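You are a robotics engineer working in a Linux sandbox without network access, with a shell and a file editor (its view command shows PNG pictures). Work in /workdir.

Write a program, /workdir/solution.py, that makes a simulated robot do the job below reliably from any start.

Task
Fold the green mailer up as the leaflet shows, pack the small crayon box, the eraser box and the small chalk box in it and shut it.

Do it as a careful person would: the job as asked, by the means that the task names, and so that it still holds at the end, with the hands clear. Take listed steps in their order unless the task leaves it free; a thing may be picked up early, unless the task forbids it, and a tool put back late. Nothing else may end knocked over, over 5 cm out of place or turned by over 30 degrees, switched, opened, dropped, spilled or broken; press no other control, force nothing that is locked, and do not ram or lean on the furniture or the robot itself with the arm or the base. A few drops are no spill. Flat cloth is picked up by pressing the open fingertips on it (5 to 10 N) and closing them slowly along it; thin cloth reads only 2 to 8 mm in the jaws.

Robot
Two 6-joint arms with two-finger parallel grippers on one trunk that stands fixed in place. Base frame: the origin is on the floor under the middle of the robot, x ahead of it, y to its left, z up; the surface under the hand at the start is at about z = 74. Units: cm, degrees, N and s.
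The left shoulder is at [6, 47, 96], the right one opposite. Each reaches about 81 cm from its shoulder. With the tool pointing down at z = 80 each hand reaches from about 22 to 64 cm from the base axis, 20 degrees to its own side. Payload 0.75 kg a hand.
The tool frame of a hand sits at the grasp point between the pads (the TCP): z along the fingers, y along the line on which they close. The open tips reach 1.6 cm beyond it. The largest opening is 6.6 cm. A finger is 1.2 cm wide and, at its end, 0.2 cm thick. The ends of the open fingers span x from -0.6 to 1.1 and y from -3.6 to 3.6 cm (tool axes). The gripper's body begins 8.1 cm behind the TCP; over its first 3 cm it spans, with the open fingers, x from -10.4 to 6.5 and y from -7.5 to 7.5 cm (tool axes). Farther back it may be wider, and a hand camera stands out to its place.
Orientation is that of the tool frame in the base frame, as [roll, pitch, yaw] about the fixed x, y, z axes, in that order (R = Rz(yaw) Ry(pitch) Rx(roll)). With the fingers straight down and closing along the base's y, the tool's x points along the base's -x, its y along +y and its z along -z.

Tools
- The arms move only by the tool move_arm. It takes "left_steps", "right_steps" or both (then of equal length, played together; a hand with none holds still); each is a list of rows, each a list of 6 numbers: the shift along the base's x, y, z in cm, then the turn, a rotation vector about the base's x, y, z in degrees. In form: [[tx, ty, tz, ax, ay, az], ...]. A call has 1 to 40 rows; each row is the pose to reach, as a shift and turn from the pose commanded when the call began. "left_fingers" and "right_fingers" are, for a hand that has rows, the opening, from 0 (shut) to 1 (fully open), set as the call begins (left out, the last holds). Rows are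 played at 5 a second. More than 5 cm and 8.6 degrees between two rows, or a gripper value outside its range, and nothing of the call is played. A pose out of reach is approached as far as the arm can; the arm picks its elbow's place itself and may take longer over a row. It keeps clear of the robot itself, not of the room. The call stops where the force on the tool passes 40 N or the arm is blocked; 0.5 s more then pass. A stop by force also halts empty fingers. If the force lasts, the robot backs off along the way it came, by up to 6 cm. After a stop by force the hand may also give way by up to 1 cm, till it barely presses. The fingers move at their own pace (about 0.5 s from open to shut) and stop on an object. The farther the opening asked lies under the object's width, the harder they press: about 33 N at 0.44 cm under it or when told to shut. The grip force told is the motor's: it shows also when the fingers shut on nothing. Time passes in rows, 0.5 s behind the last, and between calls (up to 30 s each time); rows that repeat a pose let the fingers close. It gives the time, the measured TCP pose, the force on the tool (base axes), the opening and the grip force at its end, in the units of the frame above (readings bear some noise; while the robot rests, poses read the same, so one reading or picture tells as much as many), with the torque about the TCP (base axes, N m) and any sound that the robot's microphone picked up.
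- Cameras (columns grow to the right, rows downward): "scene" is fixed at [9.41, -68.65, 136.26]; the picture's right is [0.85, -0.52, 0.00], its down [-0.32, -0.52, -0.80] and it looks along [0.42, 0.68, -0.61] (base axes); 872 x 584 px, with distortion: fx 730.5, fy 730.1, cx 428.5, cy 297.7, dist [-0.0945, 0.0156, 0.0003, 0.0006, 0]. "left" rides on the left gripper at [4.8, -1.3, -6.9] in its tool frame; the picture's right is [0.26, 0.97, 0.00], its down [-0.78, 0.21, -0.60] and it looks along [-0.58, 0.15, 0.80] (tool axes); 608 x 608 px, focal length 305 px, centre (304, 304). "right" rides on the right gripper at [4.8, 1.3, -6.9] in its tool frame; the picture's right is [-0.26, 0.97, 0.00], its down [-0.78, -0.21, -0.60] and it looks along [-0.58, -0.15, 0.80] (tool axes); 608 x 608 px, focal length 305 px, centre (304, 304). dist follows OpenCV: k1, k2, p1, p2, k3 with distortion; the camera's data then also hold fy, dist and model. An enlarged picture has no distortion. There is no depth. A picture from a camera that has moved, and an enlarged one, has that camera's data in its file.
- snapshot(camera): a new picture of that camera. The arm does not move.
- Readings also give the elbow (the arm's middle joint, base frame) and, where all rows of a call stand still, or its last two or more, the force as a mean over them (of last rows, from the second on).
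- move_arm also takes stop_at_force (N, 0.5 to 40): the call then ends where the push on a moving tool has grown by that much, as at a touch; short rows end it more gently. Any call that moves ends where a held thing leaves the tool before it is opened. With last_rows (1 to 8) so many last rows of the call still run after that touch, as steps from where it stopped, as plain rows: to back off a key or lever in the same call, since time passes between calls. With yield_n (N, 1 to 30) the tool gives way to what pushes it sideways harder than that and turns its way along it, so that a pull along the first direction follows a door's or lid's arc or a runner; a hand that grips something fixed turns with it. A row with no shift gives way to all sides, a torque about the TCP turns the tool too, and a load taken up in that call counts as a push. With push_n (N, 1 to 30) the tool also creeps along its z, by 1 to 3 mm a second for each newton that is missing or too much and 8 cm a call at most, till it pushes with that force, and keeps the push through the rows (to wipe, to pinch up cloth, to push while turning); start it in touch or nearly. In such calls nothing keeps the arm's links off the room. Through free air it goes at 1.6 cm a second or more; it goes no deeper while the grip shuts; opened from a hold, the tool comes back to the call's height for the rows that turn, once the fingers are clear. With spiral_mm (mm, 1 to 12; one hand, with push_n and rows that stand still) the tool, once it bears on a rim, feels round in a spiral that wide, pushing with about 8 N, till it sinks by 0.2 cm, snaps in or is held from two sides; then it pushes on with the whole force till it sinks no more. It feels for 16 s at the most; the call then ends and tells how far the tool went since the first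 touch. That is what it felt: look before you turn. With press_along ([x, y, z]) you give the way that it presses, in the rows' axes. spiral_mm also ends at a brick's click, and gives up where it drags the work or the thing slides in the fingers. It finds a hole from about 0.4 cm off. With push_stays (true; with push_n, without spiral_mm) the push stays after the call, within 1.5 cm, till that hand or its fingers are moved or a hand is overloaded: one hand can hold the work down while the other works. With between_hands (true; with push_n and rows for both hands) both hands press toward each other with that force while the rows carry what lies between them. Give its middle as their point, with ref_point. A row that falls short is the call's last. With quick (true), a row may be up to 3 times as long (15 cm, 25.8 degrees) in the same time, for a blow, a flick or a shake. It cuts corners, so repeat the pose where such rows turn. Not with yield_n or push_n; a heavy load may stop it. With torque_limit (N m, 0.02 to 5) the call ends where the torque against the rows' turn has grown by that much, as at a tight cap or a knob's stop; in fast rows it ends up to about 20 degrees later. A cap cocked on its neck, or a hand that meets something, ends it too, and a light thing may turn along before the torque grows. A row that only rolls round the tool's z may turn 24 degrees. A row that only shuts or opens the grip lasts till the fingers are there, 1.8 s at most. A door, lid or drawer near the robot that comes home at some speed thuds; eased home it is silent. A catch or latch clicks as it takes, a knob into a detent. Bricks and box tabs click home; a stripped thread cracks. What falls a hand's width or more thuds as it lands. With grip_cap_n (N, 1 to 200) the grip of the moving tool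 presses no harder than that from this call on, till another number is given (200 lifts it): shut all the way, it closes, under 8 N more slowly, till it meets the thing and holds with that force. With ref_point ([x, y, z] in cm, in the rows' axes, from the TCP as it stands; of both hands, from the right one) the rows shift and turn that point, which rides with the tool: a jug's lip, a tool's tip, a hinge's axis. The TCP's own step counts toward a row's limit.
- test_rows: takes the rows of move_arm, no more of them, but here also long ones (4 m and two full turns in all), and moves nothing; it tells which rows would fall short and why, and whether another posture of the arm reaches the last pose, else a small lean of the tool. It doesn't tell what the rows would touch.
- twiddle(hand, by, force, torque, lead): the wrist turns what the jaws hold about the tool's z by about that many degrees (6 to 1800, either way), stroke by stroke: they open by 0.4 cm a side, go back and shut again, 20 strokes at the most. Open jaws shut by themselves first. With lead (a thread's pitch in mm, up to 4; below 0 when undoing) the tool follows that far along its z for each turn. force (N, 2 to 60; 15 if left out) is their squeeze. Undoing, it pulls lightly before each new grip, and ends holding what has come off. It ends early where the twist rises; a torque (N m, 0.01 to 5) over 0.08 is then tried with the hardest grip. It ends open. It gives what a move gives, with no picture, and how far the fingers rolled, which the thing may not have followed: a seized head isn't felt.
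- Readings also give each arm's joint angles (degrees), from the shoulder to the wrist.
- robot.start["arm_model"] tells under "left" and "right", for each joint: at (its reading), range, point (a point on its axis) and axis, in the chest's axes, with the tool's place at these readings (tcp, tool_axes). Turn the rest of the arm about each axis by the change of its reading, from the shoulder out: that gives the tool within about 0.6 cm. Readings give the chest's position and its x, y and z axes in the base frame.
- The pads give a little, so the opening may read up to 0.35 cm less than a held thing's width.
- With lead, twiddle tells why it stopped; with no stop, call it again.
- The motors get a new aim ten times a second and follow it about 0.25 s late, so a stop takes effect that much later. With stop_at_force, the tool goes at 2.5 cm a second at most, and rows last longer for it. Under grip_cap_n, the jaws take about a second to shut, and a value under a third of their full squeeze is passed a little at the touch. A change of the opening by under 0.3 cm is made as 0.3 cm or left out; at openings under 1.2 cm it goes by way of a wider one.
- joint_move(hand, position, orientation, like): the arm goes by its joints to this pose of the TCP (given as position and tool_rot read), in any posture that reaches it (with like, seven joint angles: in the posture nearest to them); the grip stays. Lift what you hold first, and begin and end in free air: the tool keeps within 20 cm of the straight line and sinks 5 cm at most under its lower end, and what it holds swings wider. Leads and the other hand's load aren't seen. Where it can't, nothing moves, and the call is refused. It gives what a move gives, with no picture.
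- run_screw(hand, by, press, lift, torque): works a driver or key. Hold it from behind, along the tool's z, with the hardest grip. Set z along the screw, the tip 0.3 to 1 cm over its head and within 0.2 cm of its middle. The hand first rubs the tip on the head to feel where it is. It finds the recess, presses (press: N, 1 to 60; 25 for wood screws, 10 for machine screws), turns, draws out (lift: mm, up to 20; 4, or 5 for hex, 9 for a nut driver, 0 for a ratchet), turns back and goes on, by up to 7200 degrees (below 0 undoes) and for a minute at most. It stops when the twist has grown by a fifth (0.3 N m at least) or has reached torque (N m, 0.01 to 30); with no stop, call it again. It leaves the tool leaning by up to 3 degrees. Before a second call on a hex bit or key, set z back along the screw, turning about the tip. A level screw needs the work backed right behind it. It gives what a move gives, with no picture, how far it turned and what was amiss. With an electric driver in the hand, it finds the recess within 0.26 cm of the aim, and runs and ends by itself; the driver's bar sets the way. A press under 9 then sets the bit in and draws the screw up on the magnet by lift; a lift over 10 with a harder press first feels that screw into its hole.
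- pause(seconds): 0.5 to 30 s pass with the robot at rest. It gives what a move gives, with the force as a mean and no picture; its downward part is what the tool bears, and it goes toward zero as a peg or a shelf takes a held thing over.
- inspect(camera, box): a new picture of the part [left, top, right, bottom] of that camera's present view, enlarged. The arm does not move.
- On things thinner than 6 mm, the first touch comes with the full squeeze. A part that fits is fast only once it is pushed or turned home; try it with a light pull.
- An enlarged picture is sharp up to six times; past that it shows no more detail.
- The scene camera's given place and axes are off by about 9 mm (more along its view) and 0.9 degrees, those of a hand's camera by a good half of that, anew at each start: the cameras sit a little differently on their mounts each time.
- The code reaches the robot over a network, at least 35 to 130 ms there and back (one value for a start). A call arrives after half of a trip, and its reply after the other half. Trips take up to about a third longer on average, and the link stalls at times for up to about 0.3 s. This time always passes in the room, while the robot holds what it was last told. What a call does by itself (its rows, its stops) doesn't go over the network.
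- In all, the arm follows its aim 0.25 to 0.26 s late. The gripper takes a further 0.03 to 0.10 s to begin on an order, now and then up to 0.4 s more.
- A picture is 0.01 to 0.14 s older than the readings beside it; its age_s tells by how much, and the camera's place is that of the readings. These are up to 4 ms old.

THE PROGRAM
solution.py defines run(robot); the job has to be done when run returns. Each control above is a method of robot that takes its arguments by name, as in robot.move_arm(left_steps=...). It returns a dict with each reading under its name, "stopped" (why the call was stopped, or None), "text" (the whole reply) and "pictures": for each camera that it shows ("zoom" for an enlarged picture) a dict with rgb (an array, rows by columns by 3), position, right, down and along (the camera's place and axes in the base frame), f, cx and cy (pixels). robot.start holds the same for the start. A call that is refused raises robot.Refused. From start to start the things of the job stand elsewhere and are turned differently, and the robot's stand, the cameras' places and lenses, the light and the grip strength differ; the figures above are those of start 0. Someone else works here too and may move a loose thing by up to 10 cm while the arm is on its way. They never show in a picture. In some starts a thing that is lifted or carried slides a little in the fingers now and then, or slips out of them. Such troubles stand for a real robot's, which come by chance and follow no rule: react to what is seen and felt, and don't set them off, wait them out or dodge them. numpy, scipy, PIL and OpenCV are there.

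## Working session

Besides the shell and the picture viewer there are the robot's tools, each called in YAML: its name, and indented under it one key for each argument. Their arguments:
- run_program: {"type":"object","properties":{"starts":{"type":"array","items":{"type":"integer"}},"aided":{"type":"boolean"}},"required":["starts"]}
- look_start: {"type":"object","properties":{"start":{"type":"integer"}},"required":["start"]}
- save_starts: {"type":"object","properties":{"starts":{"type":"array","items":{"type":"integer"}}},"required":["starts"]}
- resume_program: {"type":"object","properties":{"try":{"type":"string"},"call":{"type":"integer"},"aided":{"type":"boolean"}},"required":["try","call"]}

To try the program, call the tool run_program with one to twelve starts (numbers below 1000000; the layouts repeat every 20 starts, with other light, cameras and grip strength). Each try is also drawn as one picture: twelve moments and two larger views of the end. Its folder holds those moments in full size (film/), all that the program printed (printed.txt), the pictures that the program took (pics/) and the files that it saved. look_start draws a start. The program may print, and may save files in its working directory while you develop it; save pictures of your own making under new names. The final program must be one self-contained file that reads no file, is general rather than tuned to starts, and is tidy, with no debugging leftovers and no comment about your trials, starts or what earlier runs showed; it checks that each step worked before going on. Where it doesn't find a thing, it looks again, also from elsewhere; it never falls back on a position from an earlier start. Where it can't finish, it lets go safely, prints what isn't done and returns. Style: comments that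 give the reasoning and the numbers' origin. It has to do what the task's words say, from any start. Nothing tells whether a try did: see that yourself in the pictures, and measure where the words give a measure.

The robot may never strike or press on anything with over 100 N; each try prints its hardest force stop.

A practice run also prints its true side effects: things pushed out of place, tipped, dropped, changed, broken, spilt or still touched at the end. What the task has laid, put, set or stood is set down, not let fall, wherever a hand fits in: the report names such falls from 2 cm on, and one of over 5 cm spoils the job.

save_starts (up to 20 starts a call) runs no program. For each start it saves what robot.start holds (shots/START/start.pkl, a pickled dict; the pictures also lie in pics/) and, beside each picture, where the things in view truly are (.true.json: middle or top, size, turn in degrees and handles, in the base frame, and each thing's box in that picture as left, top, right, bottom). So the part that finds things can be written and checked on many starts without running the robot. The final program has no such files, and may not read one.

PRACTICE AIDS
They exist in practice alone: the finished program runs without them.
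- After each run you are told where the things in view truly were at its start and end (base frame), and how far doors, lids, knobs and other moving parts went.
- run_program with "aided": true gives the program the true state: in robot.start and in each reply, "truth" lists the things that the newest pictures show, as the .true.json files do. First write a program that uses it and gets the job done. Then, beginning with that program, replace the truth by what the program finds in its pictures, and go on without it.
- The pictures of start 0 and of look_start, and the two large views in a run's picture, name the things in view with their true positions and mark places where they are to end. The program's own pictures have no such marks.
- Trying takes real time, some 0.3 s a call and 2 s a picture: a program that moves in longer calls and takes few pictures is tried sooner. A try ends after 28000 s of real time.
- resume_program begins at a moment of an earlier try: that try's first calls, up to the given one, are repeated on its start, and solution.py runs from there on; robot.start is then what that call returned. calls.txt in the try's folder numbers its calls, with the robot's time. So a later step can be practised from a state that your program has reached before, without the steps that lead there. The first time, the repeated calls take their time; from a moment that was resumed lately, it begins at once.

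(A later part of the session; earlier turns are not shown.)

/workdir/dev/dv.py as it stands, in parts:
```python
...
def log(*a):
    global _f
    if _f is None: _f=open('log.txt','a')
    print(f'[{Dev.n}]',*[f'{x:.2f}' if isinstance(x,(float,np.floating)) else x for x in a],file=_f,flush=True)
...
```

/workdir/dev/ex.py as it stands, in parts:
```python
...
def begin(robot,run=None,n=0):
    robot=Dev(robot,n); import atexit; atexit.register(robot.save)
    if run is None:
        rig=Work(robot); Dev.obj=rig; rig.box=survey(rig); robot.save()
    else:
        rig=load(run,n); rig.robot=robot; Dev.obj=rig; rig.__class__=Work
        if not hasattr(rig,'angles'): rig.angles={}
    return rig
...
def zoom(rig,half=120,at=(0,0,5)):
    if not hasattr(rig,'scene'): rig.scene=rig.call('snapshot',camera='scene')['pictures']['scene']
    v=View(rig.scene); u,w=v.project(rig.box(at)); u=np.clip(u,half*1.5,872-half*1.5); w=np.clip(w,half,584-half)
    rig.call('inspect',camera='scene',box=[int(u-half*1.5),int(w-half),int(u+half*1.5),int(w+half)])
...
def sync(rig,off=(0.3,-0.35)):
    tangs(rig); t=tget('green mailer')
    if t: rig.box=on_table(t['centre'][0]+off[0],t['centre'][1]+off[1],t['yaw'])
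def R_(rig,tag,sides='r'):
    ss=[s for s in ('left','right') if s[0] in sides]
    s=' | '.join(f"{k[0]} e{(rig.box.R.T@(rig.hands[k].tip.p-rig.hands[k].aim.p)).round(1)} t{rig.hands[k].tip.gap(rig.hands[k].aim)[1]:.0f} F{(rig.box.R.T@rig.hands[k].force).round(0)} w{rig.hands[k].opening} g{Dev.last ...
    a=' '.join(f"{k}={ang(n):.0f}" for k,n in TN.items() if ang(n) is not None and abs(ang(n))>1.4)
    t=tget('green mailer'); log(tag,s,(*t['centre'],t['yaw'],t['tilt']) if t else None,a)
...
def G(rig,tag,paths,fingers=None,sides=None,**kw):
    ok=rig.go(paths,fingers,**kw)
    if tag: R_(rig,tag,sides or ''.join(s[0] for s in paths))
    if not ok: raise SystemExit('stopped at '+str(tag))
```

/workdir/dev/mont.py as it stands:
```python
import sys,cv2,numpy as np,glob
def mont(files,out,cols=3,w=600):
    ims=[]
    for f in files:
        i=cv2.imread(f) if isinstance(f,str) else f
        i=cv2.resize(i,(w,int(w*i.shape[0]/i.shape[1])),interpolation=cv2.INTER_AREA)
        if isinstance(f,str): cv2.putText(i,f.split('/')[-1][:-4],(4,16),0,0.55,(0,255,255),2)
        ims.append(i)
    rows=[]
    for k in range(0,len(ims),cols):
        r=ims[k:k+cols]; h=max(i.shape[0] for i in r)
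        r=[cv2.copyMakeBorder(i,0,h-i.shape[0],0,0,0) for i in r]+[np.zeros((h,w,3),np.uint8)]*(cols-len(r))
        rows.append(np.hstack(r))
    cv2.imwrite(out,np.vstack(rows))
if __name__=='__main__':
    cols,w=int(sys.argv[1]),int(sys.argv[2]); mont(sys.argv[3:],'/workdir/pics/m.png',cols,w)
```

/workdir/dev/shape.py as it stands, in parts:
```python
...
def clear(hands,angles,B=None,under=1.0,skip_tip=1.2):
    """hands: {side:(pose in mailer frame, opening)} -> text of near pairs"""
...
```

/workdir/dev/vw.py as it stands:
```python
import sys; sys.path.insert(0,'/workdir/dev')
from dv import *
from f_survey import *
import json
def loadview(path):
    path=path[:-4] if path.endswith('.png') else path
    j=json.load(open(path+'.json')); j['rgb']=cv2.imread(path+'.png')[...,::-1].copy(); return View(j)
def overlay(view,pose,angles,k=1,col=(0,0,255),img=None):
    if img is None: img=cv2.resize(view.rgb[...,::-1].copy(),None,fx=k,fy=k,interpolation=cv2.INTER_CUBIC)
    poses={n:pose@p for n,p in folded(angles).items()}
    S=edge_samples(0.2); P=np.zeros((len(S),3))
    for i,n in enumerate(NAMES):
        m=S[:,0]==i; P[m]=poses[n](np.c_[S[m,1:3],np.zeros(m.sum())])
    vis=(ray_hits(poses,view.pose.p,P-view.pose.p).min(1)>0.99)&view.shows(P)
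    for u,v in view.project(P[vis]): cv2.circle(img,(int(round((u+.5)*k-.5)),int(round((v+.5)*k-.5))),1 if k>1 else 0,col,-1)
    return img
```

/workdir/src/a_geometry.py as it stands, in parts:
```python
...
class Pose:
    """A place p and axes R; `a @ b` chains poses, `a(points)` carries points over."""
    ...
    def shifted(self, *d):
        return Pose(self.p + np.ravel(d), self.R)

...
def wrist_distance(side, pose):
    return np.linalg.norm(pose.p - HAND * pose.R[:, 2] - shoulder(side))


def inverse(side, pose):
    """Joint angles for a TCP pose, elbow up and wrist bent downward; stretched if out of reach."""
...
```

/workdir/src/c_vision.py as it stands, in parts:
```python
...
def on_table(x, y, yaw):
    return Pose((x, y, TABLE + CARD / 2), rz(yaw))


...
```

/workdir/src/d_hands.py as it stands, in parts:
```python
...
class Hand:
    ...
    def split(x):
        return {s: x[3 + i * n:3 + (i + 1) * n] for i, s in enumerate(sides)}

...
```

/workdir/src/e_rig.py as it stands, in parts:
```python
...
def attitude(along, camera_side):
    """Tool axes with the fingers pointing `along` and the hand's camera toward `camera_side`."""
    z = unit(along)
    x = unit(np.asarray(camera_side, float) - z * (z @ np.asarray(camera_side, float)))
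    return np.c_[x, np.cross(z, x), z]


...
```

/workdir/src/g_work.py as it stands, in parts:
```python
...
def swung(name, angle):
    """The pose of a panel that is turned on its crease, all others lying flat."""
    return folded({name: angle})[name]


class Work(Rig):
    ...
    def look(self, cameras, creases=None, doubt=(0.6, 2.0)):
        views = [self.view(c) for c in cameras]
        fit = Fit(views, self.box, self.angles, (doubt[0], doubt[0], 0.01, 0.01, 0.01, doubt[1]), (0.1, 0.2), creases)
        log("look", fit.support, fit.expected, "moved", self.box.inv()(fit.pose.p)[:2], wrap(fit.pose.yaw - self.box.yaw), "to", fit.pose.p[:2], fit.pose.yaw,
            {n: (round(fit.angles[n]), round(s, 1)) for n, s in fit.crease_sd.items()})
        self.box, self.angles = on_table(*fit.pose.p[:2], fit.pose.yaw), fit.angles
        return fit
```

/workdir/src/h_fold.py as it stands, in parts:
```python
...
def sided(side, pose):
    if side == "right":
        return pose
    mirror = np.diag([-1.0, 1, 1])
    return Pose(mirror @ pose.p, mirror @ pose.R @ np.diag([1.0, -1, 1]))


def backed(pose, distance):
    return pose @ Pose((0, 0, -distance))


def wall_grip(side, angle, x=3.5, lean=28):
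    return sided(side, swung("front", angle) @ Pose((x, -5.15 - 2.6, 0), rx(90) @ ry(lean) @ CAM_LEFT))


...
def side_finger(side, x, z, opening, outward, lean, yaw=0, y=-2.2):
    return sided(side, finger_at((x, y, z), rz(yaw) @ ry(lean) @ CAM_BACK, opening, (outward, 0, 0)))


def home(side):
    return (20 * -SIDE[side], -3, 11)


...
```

```bash
cd /workdir; for r in 031 032; do echo $r; sed 's/  */ /g; s/\[ /[/g; s/ \]/]/g' runs/${r}_start2/log.txt | cut -c1-200; done; cat runs/031_start2/solution.py runs/032_start2/solution.py
```

```text
031
[140] out r e[0. 0. 0.] t0 F[-1. -1. -2.] w2.99 g0 (37.2, -13.9, 74.1, -85.0, 0) earFL=-5 earFR=-5 earBR=3
[140] [-4.31 50.02 90.86 63.76 84.5 -111.86] [2.31 96.52 11.69 72.97 137.24 64.3] [3.68 97.87 11.69 72.64 134.83 153.14]
[141] NOTE right hand out of reach, approached as far as the arm can: row 13 (row 13: joint 2 at its end (1 is at the shoulder); short by 0.4 cm and 6.0 degrees)
[142] look 79 341 moved [-0.34 0.07] -0.16 to [37.54 -13.9] -85.16 {'back': (0, np.float64(8.0)), 'earBR': (3, np.float64(10.0))}
[142] look r e[0. 0. 0.] t0 F[-0. -7. 2.] w2.99 g0 (37.2, -13.9, 74.1, -85.0, 0) earFL=-5 earBR=3
[143] NOTE right hand out of reach, approached as far as the arm can: row 4 (row 4: joint 2 at its end (1 is at the shoulder); short by 0.3 cm and 3.0 degrees)
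[144] NOTE right hand out of reach, approached as far as the arm can: row 3 (row 3: joint 2 at its end (1 is at the shoulder); short by 0.4 cm and 6.0 degrees)
[144] grip r e[0. 0. 0.] t0 F[-0. -5. 2.] w0.0 g26 (37.2, -13.9, 74.1, -85.0, 0) earFL=-5 earBR=3
[145] over r e[-0.2 0.5 1.] t2 F[1. 2. 0.] w0.0 g26 (37.2, -13.9, 74.1, -85.0, 0) front=85 back=55 earFL=-5 earFR=-5 earBR=3
[147] held r e[-0.2 0.4 1.] t2 F[0. 2. -0.] w0.0 g26 (37.2, -13.9, 74.1, -85.0, 0) front=85 back=55 earFL=-5 earFR=-5 earBR=3
[149] out r e[0. 0. 0.] t0 F[0. -1. -2.] w3.01 g0 (37.2, -13.9, 74.1, -85.0, 0) earFL=-5 earFR=-5 earBR=3
[151] look 95 138 moved [-0.25 -0.] -0.09 to [37.48 -14.] -85.09 {'back': (-6, np.float64(1.3)), 'front': (88, np.float64(0.4))}
[153] hold l e[0.4 0.1 1.] t1 F[-7. -4. 14.] w6.59 g0 (37.4, -14.2, 74.2, -85.0, 0) earFL=-5 earBR=3
[153] [4.36 31.42 101.03 49.96 66.11 63.74] [-0.19 18.66 116.44 49.41 60.22 -124.7]
[153] [-1.07 15.9 116.93 48.93 62.38 146.31] [-0.72 17.46 114.1 47.61 63.65 -31.99]
[154] STOPPED stopped in row 36 (right hand): the force on the tool passed its limit at 40 N (the readings are from after the stop); the commanded pose is now the measured one
[154] pre r e[0. 0. 0.] t0 F[8. -8. 21.] w0.2 g6 (37.4, -14.2, 74.2, -85.0, 0) earFL=-5 earBR=3
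[155] pushed l e[0.5 0.2 1.1] t1 F[-1. -1. 1.] w6.61 g0 | r e[0.2 0.6 1.1] t1 F[1. -0. 2.] w0.0 g0 (38.4, -10.0, 74.4, -74.0, 2) earFL=-5 outerL=2 earFR=-5 earBR=51
[158] back l e[0.5 0.2 1.1] t1 F[-0. -0. 1.] w6.61 g0 | r e[0. 0. 0.] t0 F[-0. -4. 1.] w0.0 g0 (38.3, -9.9, 74.1, -75.0, 0) earFL=-5 earFR=-5 earBR=29
[160] pushed l e[0.5 0.2 1.1] t1 F[0. 0. 2.] w6.61 g0 | r e[0. 0.1 -0.] t0 F[-0. 4. -2.] w0.0 g0 (38.6, -9.7, 74.1, -73.0, 0) front=86 back=52 earFL=-5 earFR=-2
[162] back l e[0.5 0.2 1.1] t1 F[0. 0. 0.] w6.61 g0 | r e[0. 0. 0.] t0 F[1. -2. 2.] w0.0 g0 (38.6, -9.7, 74.1, -73.0, 0) front=86 back=52 earFL=-5 earFR=-2
[163] [23.17 10.41 119.91 2.29 50.43 -160.99]
[164] look 1 118 moved [-0.04 -0.54] -1.74 to [37.16 -14.55] -86.74 {'earBR': (3, np.float64(10.0)), 'earFR': (-2, np.float64(10.0))}
[165] end r e[0. 0. 0.] t0 F[-1. 4. -2.] w6.55 g0 (38.6, -9.7, 74.1, -73.0, 0) front=86 back=52 earFL=-5 earFR=-2
032
[142] look 61 265 moved [-0.21 -0.97] -2.52 to [36.52 -14.13] -87.52 {'back': (48, np.float64(0.3)), 'earBR': (-1, np.float64(1.2))}
[142] look r e[0. 0. 0.] t0 F[1. -6. 2.] w2.99 g0 (37.2, -13.9, 74.1, -85.0, 0) earFL=-5 earFR=-5 earBR=3
[144] grip r e[-0. -0. -0.] t0 F[-0. 3. -0.] w0.18 g33 (36.4, -13.6, 74.3, -88.0, 1) back=54 earFL=-5 earFR=-5
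[145] over r e[-0. 0.2 0.3] t1 F[1. 1. 3.] w0.2 g33 (35.8, -13.5, 74.4, -88.0, 3) front=85 back=138 earBL=-3 earFR=-5 earBR=-21
[147] held r e[-0.1 0.1 0.2] t1 F[0. 1. 3.] w0.2 g34 (35.7, -13.6, 74.4, -88.0, 2) front=85 back=138 earBL=-6 earFR=-5 earBR=-21
[149] out r e[0. 0. 0.] t0 F[-0. -0. -3.] w2.99 g0 (35.9, -13.6, 74.1, -87.0, 0) earFL=-5 earFR=-5
[151] look 108 135 moved [-0.23 -0.] -0.11 to [36.19 -13.72] -87.11 {'back': (80, np.float64(0.3)), 'front': (88, np.float64(0.4))}
[153] hold l e[0.5 0.2 1.] t1 F[-4. -3. 15.] w6.59 g0 (36.0, -13.9, 74.1, -87.0, 0) earFL=-5
[154] pre r e[0. 0. 0.] t0 F[0. -3. 2.] w0.0 g26 (36.1, -14.0, 74.2, -87.0, 0) earFL=-5
[155] pushed l e[0.5 0.2 1.] t1 F[-4. -2. 14.] w6.59 g0 | r e[0. -0.1 -0.] t0 F[3. -2. 2.] w0.0 g26 (36.1, -14.0, 74.1, -87.0, 0) back=69 earFL=-5 earFR=-5 earBR=128
[158] back l e[0.5 0.2 1.] t1 F[-4. -2. 14.] w6.59 g0 | r e[0. 0. 0.] t0 F[-0. -4. 1.] w0.0 g25 (36.1, -14.0, 74.2, -87.0, 0) earFL=-5 earFR=-5 earBR=74
[160] pushed l e[0.6 0.4 1.] t2 F[-2. -2. 12.] w6.61 g0 | r e[0.1 -0. -0.1] t0 F[-1. 2. -2.] w0.0 g26 (37.4, -13.7, 74.2, -82.0, 0) front=102 earFL=-5 earFR=5 earBR=74
[162] back l e[0.7 0.4 1.] t2 F[-1. -0. 11.] w6.59 g0 | r e[0. 0. 0.] t0 F[-1. 1. 2.] w0.0 g26 (37.7, -13.7, 74.2, -81.0, 0) front=91 earFL=-5 earFR=6 earBR=74
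[163] [25.13 7.61 123.74 2.15 49.36 -157.06]
[164] look 2 106 moved [-0.19 -0.] 0.65 to [36.29 -14.06] -86.35 {'earBR': (0, np.float64(10.0)), 'earFR': (5, np.float64(10.0))}
[165] end r e[0. 0. 0.] t0 F[1. 0. 2.] w6.59 g0 (38.5, -13.4, 74.2, -78.0, 0) front=86 earFL=-5 earFR=5
import sys; sys.path.insert(0,'/workdir/dev')
from ex import *
def earfork(a,e,psi=25,x=11.2,r=2.8,f=1):
    P=folded({'back':a,'earBR':e})['earBR']
    u=vec(cos(psi),sin(psi),0); v=vec(sin(psi),-cos(psi),0)
    return P@Pose((x,5.15+r,0),attitude(-u,f*v))
def run(robot):
    rig=begin(robot,'030',138)
    rig.go({'right':earfork(75,0)})
    rig.go({'right':[earfork(75,0),earfork(62,0),earfork(62,0)@Pose((0,0,-6))]},fingers={'right':3},step=2,free=True); R_(rig,'out')
    sync(rig); a=rig.angles['back']
    G=lambda a,e: earfork(a,e,47,11.3,3.0,-1)
    pre=G(a,0)@Pose((0,0,-6))
    mid=Pose(pre.p+(2,0,2),pre.R@rz(-90))
    log(rig.hands['right'].joints,rig.hands['right'].joints_for(rig.box@mid),rig.hands['right'].joints_for(rig.box@pre))
    if abs(rig.hands['right'].joints_for(rig.box@mid)[5])>90: mid=Pose(mid.p,pre.R@rz(90))
    rig.go({'right':[mid,pre]},free=True); rig.look(['right'],{'back':8,'earBR':10}); R_(rig,'look')
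    rig.go({'right':G(a,0)},step=2,free=True)
    rig.go({'right':G(a,0)},fingers={'right':0},rest=3); R_(rig,'grip')
    rig.go({'right':[G(90,0),G(120,-10),G(142,-22)]}); R_(rig,'over'); zoom(rig)
    rig.call('pause',seconds=6); R_(rig,'held')
    rig.go({'right':[G(120,-10),G(100,0)]})
    rig.go({'right':[G(100,0),G(83,0),G(83,0)@Pose((0,0,-6))]},fingers={'right':3},step=2,free=True); R_(rig,'out')
    sync(rig)
    H=Pose((-14,0,CARD/2),ry(-20)@CAM_RIGHT)
    rig.go({'left':H.shifted(-1,0,8)},fingers={'left':6.6},free=True); rig.look(['left'],{'back':8,'front':8})
    rig.go({'left':H.shifted(0,0,1)},free=True)
    rig.go({'left':H.shifted(0,0,-1.0)},step=1); R_(rig,'hold','l')
    sync(rig)
    lean=ry(40)@CAM_RIGHT
    def push(name,e,yaw):
        s=1 if 'B' in name else -1
        P=folded({**rig.angles,name:e})[name]
        return Pose(P((12.3,s*8.3,-0.5)),rz(yaw)@lean)
    p=push('earBR',-35,0)
    up=Pose((19,2,10),lean)
    log(rig.hands['right'].joints,rig.hands['right'].joints_for(rig.box@up))
    mid=Pose((19,2,12),ry(40)@CAM_BACK); m2=Pose((19,2,12),ry(40)@CAM_FRONT)
    log(rig.hands['right'].joints_for(rig.box@mid),rig.hands['right'].joints_for(rig.box@m2))
    rig.go({'right':[m2,up,p.shifted(5,0,3),p]},fingers={'right':0},free=True); R_(rig,'pre')
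    rig.go({'right':[push('earBR',e,y) for e,y in ((0,0),(30,0),(60,-10),(90,-25),(115,-35),(138,-45))]},step=1.5); R_(rig,'pushed','lr'); zoom(rig)
    rig.call('pause',seconds=4)
    rig.go({'right':[push('earBR',e,y) for e,y in ((110,-35),(85,-25),(55,-10))]},step=1.5,free=True); R_(rig,'back','lr')
    p=push('earFR',-35,0)
    rig.go({'right':[rig.at('right').shifted(2,0,5),p.shifted(0,0,5),p]},free=True)
    rig.go({'right':[push('earFR',e,y) for e,y in ((0,0),(30,0),(60,-5),(90,-10),(115,-15),(138,-15))]},step=1.5); R_(rig,'pushed','lr')
    rig.call('pause',seconds=4)
    rig.go({'right':[push('earFR',e,y) for e,y in ((110,-15),(85,-10),(55,-5))]},step=1.5,free=True); R_(rig,'back','lr')
    rig.go({'right':[rig.at('right').shifted(3,0,5),Pose((18.5,-1.5,9),CAM_BACK)]},fingers={'right':6.6},free=True)
    log(rig.hands['right'].joints); tangs(rig); rig.look(['right'],{'earBR':10,'earFR':10}); zoom(rig); R_(rig,'end')
import sys; sys.path.insert(0,'/workdir/dev')
from ex import *
def earfork(a,e,psi=25,x=11.2,r=2.8,f=1):
    P=folded({'back':a,'earBR':e})['earBR']
    u=vec(cos(psi),sin(psi),0); v=vec(sin(psi),-cos(psi),0)
    return P@Pose((x,5.15+r,0),attitude(-u,f*v))
def run(robot):
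    rig=begin(robot,'031',140)
    sync(rig); a=rig.angles['back']=55
    G=lambda a,e: earfork(a,e,47,11.3,3.0,-1)
    pre=G(a,0)@Pose((0,0,-5))
    assert rig.go({'right':rig.via('right',(20,6,10),pre)},free=True); rig.look(['right'],{'back':8,'earBR':10}); R_(rig,'look')
    assert rig.go({'right':G(a,0)},step=2,free=True)
    rig.go({'right':G(a,0)},fingers={'right':0},rest=3); R_(rig,'grip')
    assert rig.go({'right':[G(90,0),G(120,-10),G(142,-22)]}); R_(rig,'over'); zoom(rig)
    rig.call('pause',seconds=6); R_(rig,'held')
    rig.go({'right':[G(120,-10),G(100,0)]})
    rig.go({'right':[G(100,0),G(83,0),G(83,0)@Pose((0,0,-6))]},fingers={'right':3},step=2,free=True); R_(rig,'out')
    rig.angles['back']=82; sync(rig)
    H=Pose((-14,0,CARD/2),ry(-20)@CAM_RIGHT)
    rig.go({'left':H.shifted(-1,0,8)},fingers={'left':6.6},free=True); rig.look(['left'],{'back':8,'front':8})
    rig.go({'left':H.shifted(0,0,1)},free=True)
    rig.go({'left':H.shifted(0,0,-1.0)},step=1); R_(rig,'hold','l')
    sync(rig)
    lean=ry(40)@CAM_RIGHT
    def push(name,e,yaw):
        s=1 if 'B' in name else -1
        P=folded({**rig.angles,name:e})[name]
        return Pose(P((12.3,s*8.3,-0.5)),rz(yaw)@lean)
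    p=push('earBR',-35,0)
    assert rig.go({'right':rig.via('right',(20,4,11),p.shifted(5,0,3))+[p]},fingers={'right':0},free=True); R_(rig,'pre')
    assert rig.go({'right':[push('earBR',e,y) for e,y in ((0,0),(30,0),(60,-10),(90,-25),(115,-35),(138,-45))]},step=1.5); R_(rig,'pushed','lr'); zoom(rig)
    rig.call('pause',seconds=4)
    rig.go({'right':[push('earBR',e,y) for e,y in ((110,-35),(85,-25),(55,-10))]},step=1.5,free=True); R_(rig,'back','lr')
    p=push('earFR',-35,0)
    rig.go({'right':[rig.at('right').shifted(2,0,5),p.shifted(0,0,5),p]},free=True)
    rig.go({'right':[push('earFR',e,y) for e,y in ((0,0),(30,0),(60,-5),(90,-10),(115,-15),(138,-15))]},step=1.5); R_(rig,'pushed','lr')
    rig.call('pause',seconds=4)
    rig.go({'right':[push('earFR',e,y) for e,y in ((110,-15),(85,-10),(55,-5))]},step=1.5,free=True); R_(rig,'back','lr')
    rig.go({'right':rig.via('right',(19,-2,12),Pose((18.5,-1.5,9),CAM_BACK))},fingers={'right':6.6},free=True)
    log(rig.hands['right'].joints); tangs(rig); rig.look(['right'],{'earBR':10,'earFR':10}); zoom(rig); R_(rig,'end')
```

```bash
cd /workdir; for r in 025 026 027 028 029 030; do echo "== $r"; grep -m1 begin runs/${r}_start2/solution.py; done; cat runs/028_start2/solution.py;  sed 's/  */ /g; s/\[ /[/g; s/ \]/]/g' runs/028_start2/log.txt | cut -c1-170
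```

```text
== 025
    rig=begin(robot,'021',53)
== 026
    rig=begin(robot,'025',61)
== 027
    rig=begin(robot,'025',61)
== 028
    rig=begin(robot,'027',85)
== 029
    rig=begin(robot,'028',110)
== 030
    rig=begin(robot,'028',110)
import sys; sys.path.insert(0,'/workdir/dev')
from ex import *
def run(robot):
    rig=begin(robot,'027',85)
    inner=vec(4,-5.0,CARD/2)
    def pinch(t,w,dep):
        return finger_at(inner,rx(2-t)@CAM_RIGHT,w,(0,1,0)).shifted(0,0,-dep)
    def fork(a,r=2.8): return swung('front',a)@Pose((4,-5.15-r,0),rx(90)@CAM_RIGHT)
    rig.go({'right':pinch(35,0.3,1.0)},fingers={'right':0},rest=4); R_(rig,'shut')
    rig.go({'right':pinch(5,0.3,0.8)}); R_(rig,'up')
    rig.go({'right':fork(80,0.3)},fingers={'right':1.6},rest=2); R_(rig,'loose')
    rig.go({'right':fork(80)},free=True)
    rig.go({'right':fork(80)},fingers={'right':0},grip_cap_n=200,rest=3); R_(rig,'grip')
    for hold,top in ((5,142),(30,142),(10,150)):
        rig.go({'right':fork(top)}); R_(rig,f'{top}')
        rig.call('pause',seconds=hold); R_(rig,'held')
        rig.go({'right':fork(105)}); R_(rig,'105')
        rig.go({'right':[fork(105),fork(80)]},fingers={'right':2.5},step=1.5); R_(rig,'open')
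        rig.call('pause',seconds=20); R_(rig,'later')
        if top<150: rig.go({'right':fork(80)},fingers={'right':0},rest=3)
    rig.go({'right':fork(85,12)},free=True)
    rig.go({'right':Pose((12.3,3,9),CAM_FRONT)},fingers={'right':6.0},free=True)
    tangs(rig); rig.look(['right'],{'front':10},doubt=(1,3)); R_(rig,'look')
[86] shut r e[-0.5 0.2 0.9] t1 F[2. -4. 14.] w0.32 g8 (37.4, -14.7, 74.1, -88.0, 0) front=116
[87] up r e[-0.5 0.2 0.6] t1 F[-2. 1. 7.] w0.27 g6 (37.4, -14.7, 74.1, -88.0, 0) front=91
[88] loose r e[-0.1 -0. -0.1] t0 F[-3. 3. -2.] w1.57 g0 (37.8, -14.9, 74.2, -87.0, 0) front=63
[90] grip r e[-0.1 -0. 0.3] t0 F[-2. 1. -1.] w0.18 g34 (37.4, -15.0, 74.2, -88.0, 0) front=80
[91] 142 r e[-0.2 0.2 0.3] t1 F[3. -5. 5.] w0.2 g33 (37.4, -15.0, 74.1, -88.0, 0) front=138 earFL=-4 earFR=-4
[92] held r e[-0.2 0.3 0.3] t1 F[2. -4. 5.] w0.2 g33 (37.4, -15.0, 74.1, -88.0, 0) front=139 earFL=-7 earFR=-7
[93] 105 r e[-0.1 0.2 0.3] t1 F[-3. 4. 3.] w0.18 g33 (37.4, -15.0, 74.1, -88.0, 0) front=105
[94] open r e[-0.1 0.1 0.1] t0 F[-2. 3. -2.] w2.48 g0 (37.8, -15.0, 74.2, -87.0, 0) front=81
[95] later r e[-0. -0. 0.1] t0 F[-2. 2. -1.] w2.48 g0 (37.8, -15.0, 74.2, -87.0, 0) front=81
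[97] 142 r e[-0.1 0.1 0.3] t1 F[3. -6. 4.] w0.2 g33 (37.3, -15.0, 74.2, -87.0, 0) front=139 earFL=-4 earFR=-4
[98] held r e[-0.1 0.2 0.2] t1 F[1. -4. 4.] w0.2 g33 (37.4, -15.0, 74.2, -87.0, 0) front=140 earFL=-7 earFR=-7
[99] 105 r e[-0.1 0.2 0.2] t1 F[-2. 4. 0.] w0.18 g33 (37.4, -15.0, 74.1, -88.0, 0) front=105
[100] open r e[-0. 0.1 -0.] t0 F[-3. 4. -2.] w2.48 g0 (37.6, -15.0, 74.1, -87.0, 0) front=83
[101] later r e[-0. -0. 0.1] t0 F[-2. 2. -2.] w2.48 g0 (37.6, -15.0, 74.1, -87.0, 0) front=83
[103] 150 r e[-0.2 0. 0.5] t1 F[4. -8. 9.] w0.27 g33 (37.5, -14.9, 74.2, -87.0, 1) front=142 earFL=-9 earFR=-9
[104] held r e[-0.2 0.2 0.4] t1 F[3. -6. 8.] w0.22 g33 (37.5, -14.9, 74.3, -88.0, 1) front=144 earFL=-17 earFR=-17
[105] 105 r e[-0. 0.1 0.1] t1 F[-2. 4. -1.] w0.18 g33 (37.4, -15.0, 74.2, -88.0, 0) front=105 earFL=-5 earFR=-5
[106] open r e[0. 0.1 -0.] t0 F[-3. 3. -1.] w2.48 g0 (37.5, -15.0, 74.1, -88.0, 0) front=86 earFL=-5 earFR=-5
[107] later r e[0. -0.1 0.] t0 F[-2. 2. -2.] w2.48 g0 (37.5, -15.0, 74.1, -88.0, 0) front=86 earFL=-5 earFR=-5
[110] look 139 163 moved [-0.15 0.17] 0.32 to [37.83 -15.14] -87.66 {'front': (86, np.float64(10.0))}
[110] look r e[0. 0. 0.] t0 F[0. -2. 1.] w5.98 g0 (37.5, -15.0, 74.1, -88.0, 0) front=86 earFL=-5 earFR=-5
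```

```bash
cd /workdir; cat > /tmp/c1.py <<'E'
from shape import *
from h_fold import *
def lid_grip(side,a,L=70,f=1,x=7.0,h=9): return sided(side,swung('back',a)@Pose((x,5.15+h,0),attitude((-sin(L),-cos(L),0),(f*cos(L),-f*sin(L),0))))
base={'front':84,'back':90,'earFL':77,'earFR':77,'earBL':77,'earBR':77}
for side in ('right','left'):
  for y0 in (-6,-14,-22):
    B=on_table(37,y0,-90)
    for L,f in ((70,1),(55,1),(70,-1),(50,-1)):
        T=lid_grip(side,90,L,f)
        t=clear({side:(T,0.28)},base,B)
        t=' '.join(k for k in t.split(' ') if not (k.startswith(side[0]+'.f')))
        print(side,y0,L,f,inverse(side,B@T@NOMINAL_TIP.inv()).round(),round(wrist_distance(side,B@T@NOMINAL_TIP.inv())),t)
E
dev/py /tmp/c1.py
```

```text
right -6 70 1 [  21.   37.  111.   97.   62. -146.] 39 r.c-1-wingR:0.7 r.c+1-wingR:0.7
right -6 55 1 [  24.   30.  109.   82.   49. -129.] 40 r.c-1-wingR:0.7 r.c+1-wingR:0.7
right -6 70 -1 [ 20.  38. 111.  97.  62.  33.] 39 r.c-1-wingR:0.7 r.c+1-wingR:0.7
right -6 50 -1 [ 25.  29. 109.  75.  46.  57.] 40 r.c-1-wingR:0.7 r.c+1-wingR:0.7
right -14 70 1 [   9.   35.  116.   88.   68. -149.] 37 r.c-1-wingR:0.7 r.c+1-wingR:0.7
right -14 55 1 [  13.   27.  116.   76.   55. -135.] 37 r.c-1-wingR:0.7 r.c+1-wingR:0.7
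right -14 70 -1 [  9.  36. 116.  88.  68.  30.] 37 r.c-1-wingR:0.7 r.c+1-wingR:0.7
right -14 50 -1 [ 14.  26. 115.  71.  52.  50.] 37 r.c-1-wingR:0.7 r.c+1-wingR:0.7
right -22 70 1 [  -4.   35.  117.   77.   74. -150.] 37 r.c-1-wingR:0.7 r.c+1-wingR:0.7
right -22 55 1 [   1.   26.  118.   68.   62. -139.] 36 r.c-1-wingR:0.7 r.c+1-wingR:0.7
right -22 70 -1 [ -4.  36. 117.  77.  74.  29.] 37 r.c-1-wingR:0.7 r.c+1-wingR:0.7
right -22 50 -1 [  2.  25. 118.  64.  58.  45.] 36 r.c-1-wingR:0.7 r.c+1-wingR:0.7
left -6 70 1 [  35.   43.   96.  104.   52. -138.] 45 l.c-1-wingL:0.7 l.c+1-wingL:0.7
left -6 55 1 [  38.   39.   93.   81.   41. -115.] 46 l.c-1-wingL:0.7 l.c+1-wingL:0.7
left -6 70 -1 [ 35.  44.  97. 105.  53.  41.] 45 l.c-1-wingL:0.7 l.c+1-wingL:0.7
left -6 50 -1 [39. 38. 91. 72. 39. 74.] 46 l.c-1-wingL:0.7 l.c+1-wingL:0.7
left -14 70 1 [  43.   50.   81.  103.   45. -129.] 50 l.c-1-wingL:0.7 l.c+1-wingL:0.7
left -14 55 1 [ 45.  47.  76.  74.  37. -99.] 51 l.c-1-wingL:0.7 l.c+1-wingL:0.7
left -14 70 -1 [ 43.  51.  81. 104.  45.  50.] 50 l.c-1-wingL:0.7 l.c+1-wingL:0.7
left -14 50 -1 [46. 47. 74. 63. 37. 91.] 52 l.c-1-wingL:0.7 l.c+1-wingL:0.7
left -22 70 1 [  49.   60.   59.   95.   38. -112.] 55 l.c-1-wingL:0.7 l.c+1-wingL:0.7
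left -22 55 1 [ 51.  60.  49.  57.  38. -76.] 57 l.c-1-wingL:0.7 l.c+1-wingL:0.7
left -22 70 -1 [49. 61. 59. 96. 38. 66.] 55 l.c-1-wingL:0.7 l.c+1-wingL:0.7
left -22 50 -1 [ 51.  61.  46.  47.  41. 114.] 58 l.c-1-wingL:0.7 l.c+1-wingL:0.7
```

```bash
cd /workdir; cat > solution.py <<'E'
import sys; sys.path.insert(0,'/workdir/dev')
from ex import *
def lid_grip(side,a,L=55,f=-1,x=7.0,h=9): return sided(side,swung('back',a)@Pose((x,5.15+h,0),attitude((-sin(L),-cos(L),0),(f*cos(L),-f*sin(L),0))))
def run(robot):
    rig=begin(robot,'040',192)
    try:
        g=wall_grip('left',92)
        G(rig,'92',{'left':g},step=1)
        g=wall_grip('left',86)
        G(rig,'off',{'left':[g,backed(g,8)]},{'left':3.0},step=2,free=True)
        sync(rig)
        pre=backed(lid_grip('left',76),10)
        G(rig,'pre',{'left':[Pose((-18,-3,14),g.R),pre]},{'left':3.5},free=True)
        rig.look(['left'],{'back':5,'front':5})
        a=rig.angles['back']
        G(rig,'in',{'left':lid_grip('left',a)},step=2,free=True)
        G(rig,'shut',{'left':rig.at('left')},{'left':0},rest=3)
        G(rig,'90',{'left':lid_grip('left',90).shifted(0,0,-0.5)},step=1); zoom(rig,110,(0,1,8))
        d=rig.box.inv()(rig.hands['left'].tip.p)-lid_grip('left',90).p; log('shift',d)
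        rig.box=rig.box@Pose((d[0],d[1],0))
        S=lambda x,z,w=6.6,lean=0,yaw=0: side_finger('right',x,z,w,-1,lean,yaw,-1.5)
        G(rig,'S pre',{'right':rig.via('right',home('right'),S(16,8.6,6.6,10,-20))},{'right':6.6},free=True)
        G(rig,'S 8.3',{'right':[S(12,8.6,6.6,10,-12),S(8.3,8.6,6.6,5)]},step=1.5)
        G(rig,'S 6.2',{'right':[S(6.2,8.0)]},step=1.5)
        G(rig,'S 6.3',{'right':[S(5.8,6.3,6.6,-5)]},step=1.5)
        G(rig,'S 5.2',{'right':[S(5.8,5.2,6.6,-3)]},step=1.5)
        G(rig,'3.9',{'right':S(5.8,5.0,3.9)},{'right':3.9},step=1)
        G(rig,'down',{'right':S(6.0,2.6,3.9)},step=1); zoom(rig,70,(9,1,5))
        rig.go({'right':S(7.3,2.4,2.4)},{'right':2.4},step=1); R_(rig,'2.4')
        G(rig,'shut',{'right':S(8.5,2.4,0.95)},{'right':0},step=1,rest=5); zoom(rig,70,(9,1,5))
    except SystemExit as e: log(e)
E
```

```text
(no output)
```

resume_program:
  try: "040_start2"
  call: 192
  aided: true

```text
start 2: the program ran to its end; ended at 585 s after 19 calls; force stops 0; side effects: kit mailer lid is still touched; kit mailer right side is still touched; kit mailer right inner is still touched; picture: runs/041_start2/film.png
truly, at the start (base frame, cm): green mailer middle [34.3, -12.4, 74.1], turned -92.0 degrees; small crayon box middle [48.3, 23.2, 75.2], turned -99.0 degrees; green mailer inside top [34.7, -12.4, 74.3], turned -92.0 degrees; eraser box middle [39.9, 25.0, 75.2], turned -99.0 degrees; small chalk box middle [32.1, 26.8, 75.2], turned -99.0 degrees; green mailer left front ear middle [26.8, -0.9, 74.1], turned to -0.0 degrees (shut 90.0, open 0.0); green mailer front wall middle [26.3, -12.2, 74.1], turned to 0.0 degrees (shut 90.0, open 0.0); green mailer left outer wall middle [34.7, -0.1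, 74.1], turned to -0.0 degrees (shut 90.0, open 0.0); green mailer left wall top middle [34.8, 3.1, 74.1], turned to -0.0 degrees (shut 90.0, open 0.0); green mailer left inner wall middle [34.9, 6.2, 74.1], turned to -0.0 degrees (shut 90.0, open 0.0); green mailer left back ear middle [42.6, -1.4, 74.1], turned to 0.0 degrees (shut 90.0, open 0.0); green mailer back wall middle [42.4, -12.6, 74.1], turned to -0.0 degrees (shut 90.0, open 0.0); green mailer right front ear middle [26.1, -23.4, 74.1], turned to -0.0 degrees (shut 90.0, open 0.0); green mailer right outer wall middle [34.0, -24.6, 74.1], turned to -0.0 degrees (shut 90.0, open 0.0); supply tray middle [39.9, 25.0, 74.5], turned -102.0 degrees; green mailer right wall top middle [33.9, -27.9, 74.1], turned to -0.0 degrees (shut 90.0, open 0.0)
truly, at the end (base frame, cm): green mailer middle [36.3, -14.1, 74.2], turned -88.0 degrees; small crayon box middle [48.3, 23.2, 75.2], turned -99.0 degrees; green mailer inside top [36.7, -14.1, 74.3], turned -88.0 degrees; eraser box middle [39.9, 25.0, 75.2], turned -99.0 degrees; small chalk box middle [32.1, 26.8, 75.2], turned -99.0 degrees; green mailer right inner wall middle [36.6, -22.8, 77.4], turned to 112.7 degrees (shut 90.0, open 0.0); green mailer right wall top middle [36.6, -23.1, 80.1], turned to 67.2 degrees (shut 90.0, open 0.0); green mailer right outer wall middle [36.6, -23.4, 77.1], turned to 90.1 degrees (shut 90.0, open 0.0); green mailer left lid wing middle [41.4, -3.6, 85.0], turned to 0.2 degrees (shut 90.0, open 0.0); green mailer right front ear middle [33.4, -23.2, 77.1], turned to 89.6 degrees (shut 90.0, open 0.0); green mailer right back ear middle [39.6, -23.0, 77.0], turned to 89.6 degrees (shut 90.0, open 0.0); green mailer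 left back ear middle [39.1, -4.4, 77.0], turned to 73.5 degrees (shut 90.0, open 0.0); green mailer lid middle [41.7, -13.9, 84.9], turned to 2.7 degrees (shut 90.0, open 0.0); green mailer right lid wing middle [42.0, -24.2, 85.0], turned to 1.3 degrees (shut 90.0, open 0.0); green mailer front wall middle [30.9, -14.3, 77.0], turned to 84.7 degrees (shut 90.0, open 0.0); green mailer back wall middle [41.6, -13.9, 77.1], turned to 87.3 degrees (shut 90.0, open 0.0)
truly, parts that move: green mailer left front ear turns from 90 (shut) to 0 (open) degrees: -0 at the start, -0 to 78.5 on the way, 78.3 at the end; green mailer front wall turns from 90 (shut) to 0 (open) degrees: 0 at the start, 0 to 91.5 on the way, 84.7 at the end; green mailer left outer wall turns from 90 (shut) to 0 (open) degrees: -0 at the start, -0 to 6.9 on the way, 0.4 at the end; green mailer left wall top turns from 90 (shut) to 0 (open) degrees: -0 at the start, -0 to 0.7 on the way, 0.7 at the end; green mailer left inner wall turns from 90 (shut) to 0 (open) degrees: -0 at the start, -0 to -0 on the way, -0 at the end; green mailer left back ear turns from 90 (shut) to 0 (open) degrees: 0 at the start, 0 to 73.6 on the way, 73.5 at the end; green mailer back wall turns from 90 (shut) to 0 (open) degrees: -0 at the start, -0 to 91.7 on the way, 87.3 at the end; green mailer right front ear turns from 90 (shut) to 0 (open) degrees: -0 at the start, -0 to 90.1 on the way, 89.6 at the end
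```

```bash
cd /workdir; dev/lg 250; d=$(ls -d runs/[0-9]*|tail -1); python3 dev/mont.py 3 480 $d/pics/*zoom.png
```

```text
041_start2
[193] 92 l e[0.2 0.1 0.1] t0 F[-5. -3. 1.] w0.18 g34 (36.6, -14.3, 74.3, -88.0, 1) front=92 back=76 earFL=78 earBL=74 earFR=87 outerR=48 topR=36 innerR=12
[194] off l e[0. 0. 0.] t0 F[5. 2. -2.] w2.99 g0 (36.6, -14.3, 74.1, -88.0, 0) front=86 earFL=78 earBL=74 earFR=82 earBR=77 outerR=48 topR=36 innerR=12
[195] pre l e[0. 0. 0.] t0 F[-2. -4. 1.] w3.47 g0 (36.6, -14.3, 74.1, -88.0, 0) earBL=74 earFR=82 earBR=77 outerR=48 topR=36 innerR=12
[196] look 192 365 moved [-0.15 0.04] 0.11 to [36.93 -14.5] -87.89 {'back': (82, np.float64(0.3)), 'front': (88, np.float64(0.4))}
[197] in l e[0. 0. 0.] t0 F[-4. -4. 1.] w3.47 g0 (36.6, -14.3, 74.1, -88.0, 0) back=75 earFL=78 earBL=74 outerR=48 topR=36 innerR=12
[198] shut l e[0.2 0. 0.2] t0 F[-4. -3. 2.] w0.18 g33 (36.2, -14.3, 74.2, -88.0, 0) back=77 lid=4 earFL=78 earBL=74 earFR=82 outerR=48 topR=36 innerR=12
[199] 90 l e[0.1 0.2 0.8] t1 F[3. 5. -1.] w0.18 g33 (36.3, -14.1, 74.2, -88.0, 0) back=85 lid=4 earFL=78 earBL=74 outerR=47 topR=36 innerR=12
[200] shift [0.05 0.23 0.27]
[201] S pre r e[0. 0. 0.] t0 F[-0. -1. 2.] w6.61 g0 (36.3, -14.1, 74.2, -88.0, 0) back=85 lid=4 earFL=78 earBL=74 earFR=82 outerR=47 topR=36 innerR=12
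[202] S 8.3 r e[0.1 0. -0.1] t0 F[1. -3. 0.] w6.59 g0 (36.2, -14.1, 74.2, -88.0, 0) back=85 lid=4 earFL=78 earBL=74 earFR=86 earBR=87 outerR=74 topR=45 innerR=14
[203] S 6.2 r e[0. 0.1 -0.1] t0 F[4. -3. 1.] w6.59 g0 (36.2, -14.1, 74.2, -88.0, 0) back=86 lid=4 earFL=78 earBL=74 earFR=89 earBR=89 outerR=88 topR=48 innerR=15
[204] S 6.3 r e[-0.2 0.1 0.] t1 F[3. -4. 2.] w6.61 g0 (36.2, -14.1, 74.2, -88.0, 0) back=86 lid=4 earFL=78 earBL=74 earFR=89 earBR=89 outerR=88 topR=66 innerR=21
[205] S 5.2 r e[-0.2 0.1 0.1] t1 F[-2. 1. 4.] w6.61 g0 (36.2, -14.1, 74.1, -88.0, 0) front=84 back=86 lid=4 earBL=74 earFR=89 earBR=89 outerR=88 topR=80 innerR=23
[206] 3.9 r e[-0.1 0.1 0.1] t0 F[3. -3. 2.] w3.91 g0 (36.2, -14.2, 74.1, -88.0, 0) front=84 back=86 lid=3 earBL=74 earFR=90 earBR=90 outerR=90 topR=82 innerR=23
[207] down r e[-0.2 0.2 0.2] t1 F[-1. 1. 3.] w3.92 g1 (36.2, -14.2, 74.2, -88.0, 0) front=84 back=87 lid=3 earBL=74 earFR=90 earBR=90 outerR=90 topR=92 innerR=46
[209] 2.4 r e[-0.4 0.1 0.1] t1 F[-3. 2. 1.] w2.21 g2 (36.2, -14.1, 74.2, -88.0, 0) front=84 back=87 lid=3 earBL=74 earFR=90 earBR=90 outerR=90 topR=93 innerR=66
[210] shut r e[-0.3 0.1 0.3] t1 F[-3. 2. 1.] w0.81 g33 (36.3, -14.1, 74.2, -88.0, 0) front=85 back=87 lid=3 earBL=74 earFR=90 earBR=90 outerR=90 topR=67 innerR=113
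```

View /workdir/pics/m.png

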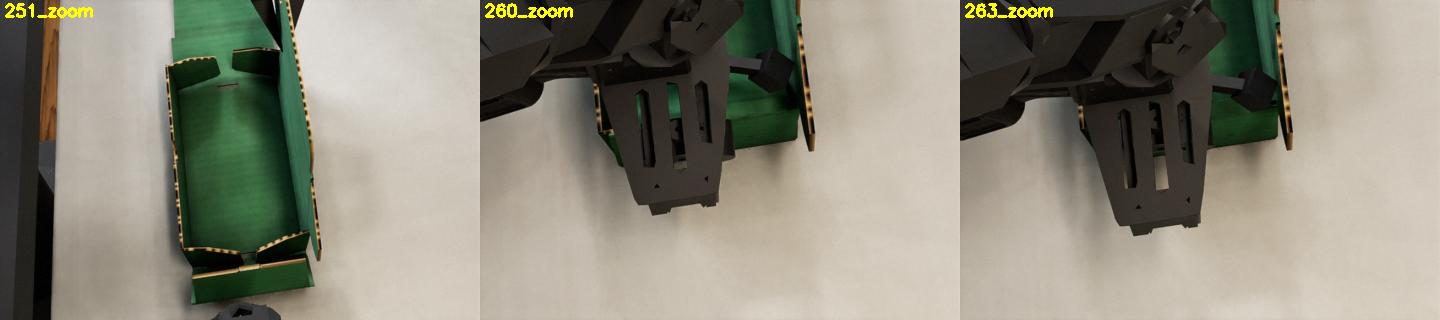

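```bash
cd /workdir; cat > solution.py <<'E'
import sys; sys.path.insert(0,'/workdir/dev')
from ex import *
def run(robot):
    rig=begin(robot,'041',211)
    try:
        S=lambda x,z,w=6.6,lean=0,yaw=0: side_finger('right',x,z,w,-1,lean,yaw,-1.5)
        G(rig,'drag',{'right':S(8.5,1.9,0.95)},step=1,rest=2)
        G(rig,'drag',{'right':S(8.5,1.4,0.95)},step=1,rest=2)
        G(rig,'drag',{'right':S(8.5,0.9,0.95)},step=1,rest=2)
        G(rig,'back',{'right':S(8.5,2.2,0.95)},step=1,rest=2)
        G(rig,'open',{'right':S(8.5,2.2,0.95)},{'right':2.0},rest=4)
        G(rig,'open',{'right':S(8.5,2.2,0.95)},{'right':4.0},rest=4); zoom(rig,70,(9,1,5))
    except SystemExit as e: log(e)
E
```

```text
(no output)
```

resume_program:
  try: "041_start2"
  call: 211
  aided: true

```text
start 2: the program ran to its end; ended at 594 s after 7 calls; force stops 0; side effects: kit mailer lid is still touched; kit mailer right dust is still touched; picture: runs/042_start2/film.png
truly, at the start (base frame, cm): green mailer middle [34.3, -12.4, 74.1], turned -92.0 degrees; small crayon box middle [48.3, 23.2, 75.2], turned -99.0 degrees; green mailer inside top [34.7, -12.4, 74.3], turned -92.0 degrees; eraser box middle [39.9, 25.0, 75.2], turned -99.0 degrees; small chalk box middle [32.1, 26.8, 75.2], turned -99.0 degrees; green mailer left front ear middle [26.8, -0.9, 74.1], turned to -0.0 degrees (shut 90.0, open 0.0); green mailer front wall middle [26.3, -12.2, 74.1], turned to 0.0 degrees (shut 90.0, open 0.0); green mailer left outer wall middle [34.7, -0.1, 74.1], turned to -0.0 degrees (shut 90.0, open 0.0); green mailer left wall top middle [34.8, 3.1, 74.1], turned to -0.0 degrees (shut 90.0, open 0.0); green mailer left inner wall middle [34.9, 6.2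, 74.1], turned to -0.0 degrees (shut 90.0, open 0.0); green mailer left back ear middle [42.6, -1.4, 74.1], turned to 0.0 degrees (shut 90.0, open 0.0); green mailer back wall middle [42.4, -12.6, 74.1], turned to -0.0 degrees (shut 90.0, open 0.0); green mailer right front ear middle [26.1, -23.4, 74.1], turned to -0.0 degrees (shut 90.0, open 0.0); green mailer right outer wall middle [34.0, -24.6, 74.1], turned to -0.0 degrees (shut 90.0, open 0.0); supply tray middle [39.9, 25.0, 74.5], turned -102.0 degrees; green mailer right wall top middle [33.9, -27.9, 74.1], turned to -0.0 degrees (shut 90.0, open 0.0)
truly, at the end (base frame, cm): green mailer middle [36.4, -14.1, 74.2], turned -88.0 degrees; small crayon box middle [48.3, 23.2, 75.2], turned -99.0 degrees; green mailer inside top [36.8, -14.1, 74.3], turned -88.0 degrees; eraser box middle [39.9, 25.0, 75.2], turned -99.0 degrees; small chalk box middle [32.1, 26.8, 75.2], turned -99.0 degrees; green mailer right inner wall middle [36.6, -22.8, 77.3], turned to 98.0 degrees (shut 90.0, open 0.0); green mailer right wall top middle [36.6, -23.2, 80.0], turned to 81.2 degrees (shut 90.0, open 0.0); green mailer right outer wall middle [36.7, -23.5, 77.1], turned to 89.6 degrees (shut 90.0, open 0.0); green mailer left lid wing middle [41.3, -3.7, 85.0], turned to 0.2 degrees (shut 90.0, open 0.0); green mailer right back ear middle [39.6, -23.0, 77.0], turned to 89.4 degrees (shut 90.0, open 0.0); green mailer left back ear middle [39.1, -4.4, 77.0], turned to 73.5 degrees (shut 90.0, open 0.0); green mailer lid middle [41.6, -14.0, 85.0], turned to 1.7 degrees (shut 90.0, open 0.0); green mailer right lid wing middle [42.0, -24.3, 85.0], turned to 0.6 degrees (shut 90.0, open 0.0); green mailer front wall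 middle [31.1, -14.3, 77.0], turned to 88.2 degrees (shut 90.0, open 0.0); green mailer back wall middle [41.6, -14.0, 77.1], turned to 88.2 degrees (shut 90.0, open 0.0); green mailer left front ear middle [33.0, -4.8, 77.0], turned to 78.3 degrees (shut 90.0, open 0.0)
truly, parts that move: green mailer left front ear turns from 90 (shut) to 0 (open) degrees: -0 at the start, -0 to 78.4 on the way, 78.3 at the end; green mailer front wall turns from 90 (shut) to 0 (open) degrees: 0 at the start, 0 to 91.5 on the way, 88.2 at the end; green mailer left outer wall turns from 90 (shut) to 0 (open) degrees: -0 at the start, -0 to 0.9 on the way, 0.4 at the end; green mailer left wall top turns from 90 (shut) to 0 (open) degrees: -0 at the start, -0 to 0.7 on the way, 0.7 at the end; green mailer left inner wall turns from 90 (shut) to 0 (open) degrees: -0 at the start, -0 to 0.4 on the way, 0.4 at the end; green mailer left back ear turns from 90 (shut) to 0 (open) degrees: 0 at the start, 0 to 73.6 on the way, 73.5 at the end; green mailer back wall turns from 90 (shut) to 0 (open) degrees: -0 at the start, -0 to 88.2 on the way, 88.2 at the end; green mailer right front ear turns from 90 (shut) to 0 (open) degrees: -0 at the start, -0 to 89.8 on the way, 89.4 at the end
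```

```bash
cd /workdir; dev/lg 250; d=$(ls -d runs/[0-9]*|tail -1); python3 dev/mont.py 3 480 $d/pics/*zoom.png; grep -i -m5 "click\|sound\|heard" $d/texts.txt
```

```text
042_start2
[212] drag r e[-0.3 0.2 0.8] t1 F[1. -3. 20.] w0.81 g33 (36.3, -14.1, 74.2, -88.0, 0) front=85 back=87 lid=3 earBL=74 earFR=90 earBR=90 outerR=90 topR=67 innerR=113
[213] drag r e[-0.3 0.2 1.3] t1 F[5. -8. 29.] w0.81 g33 (36.3, -14.1, 74.2, -88.0, 0) front=85 back=87 lid=3 earBL=74 earFR=90 earBR=90 outerR=90 topR=68 innerR=112
[214] NOTE heard: click
[214] drag r e[-0.3 0.2 1.6] t1 F[6. -10. 35.] w0.85 g34 (36.3, -14.1, 74.2, -88.0, 0) front=85 back=88 lid=3 earBL=74 earFR=90 earBR=90 outerR=90 topR=80 innerR=100
[215] back r e[-0.2 0.2 0.4] t0 F[1. -2. -0.] w0.85 g33 (36.3, -14.1, 74.2, -88.0, 0) front=88 back=88 lid=2 earBL=74 earFR=90 earBR=90 outerR=90 topR=82 innerR=98
[216] open r e[-0.2 0.2 0.4] t1 F[0. -1. -0.] w2.03 g0 (36.3, -14.1, 74.2, -88.0, 0) front=88 back=88 lid=2 earBL=74 earFR=89 earBR=89 outerR=90 topR=81 innerR=98
[217] open r e[-0.2 0.2 0.4] t1 F[1. -2. -0.] w4.03 g0 (36.4, -14.1, 74.2, -88.0, 0) front=88 back=88 lid=2 earBL=74 earFR=89 earBR=89 outerR=90 topR=81 innerR=98
heard: click
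```

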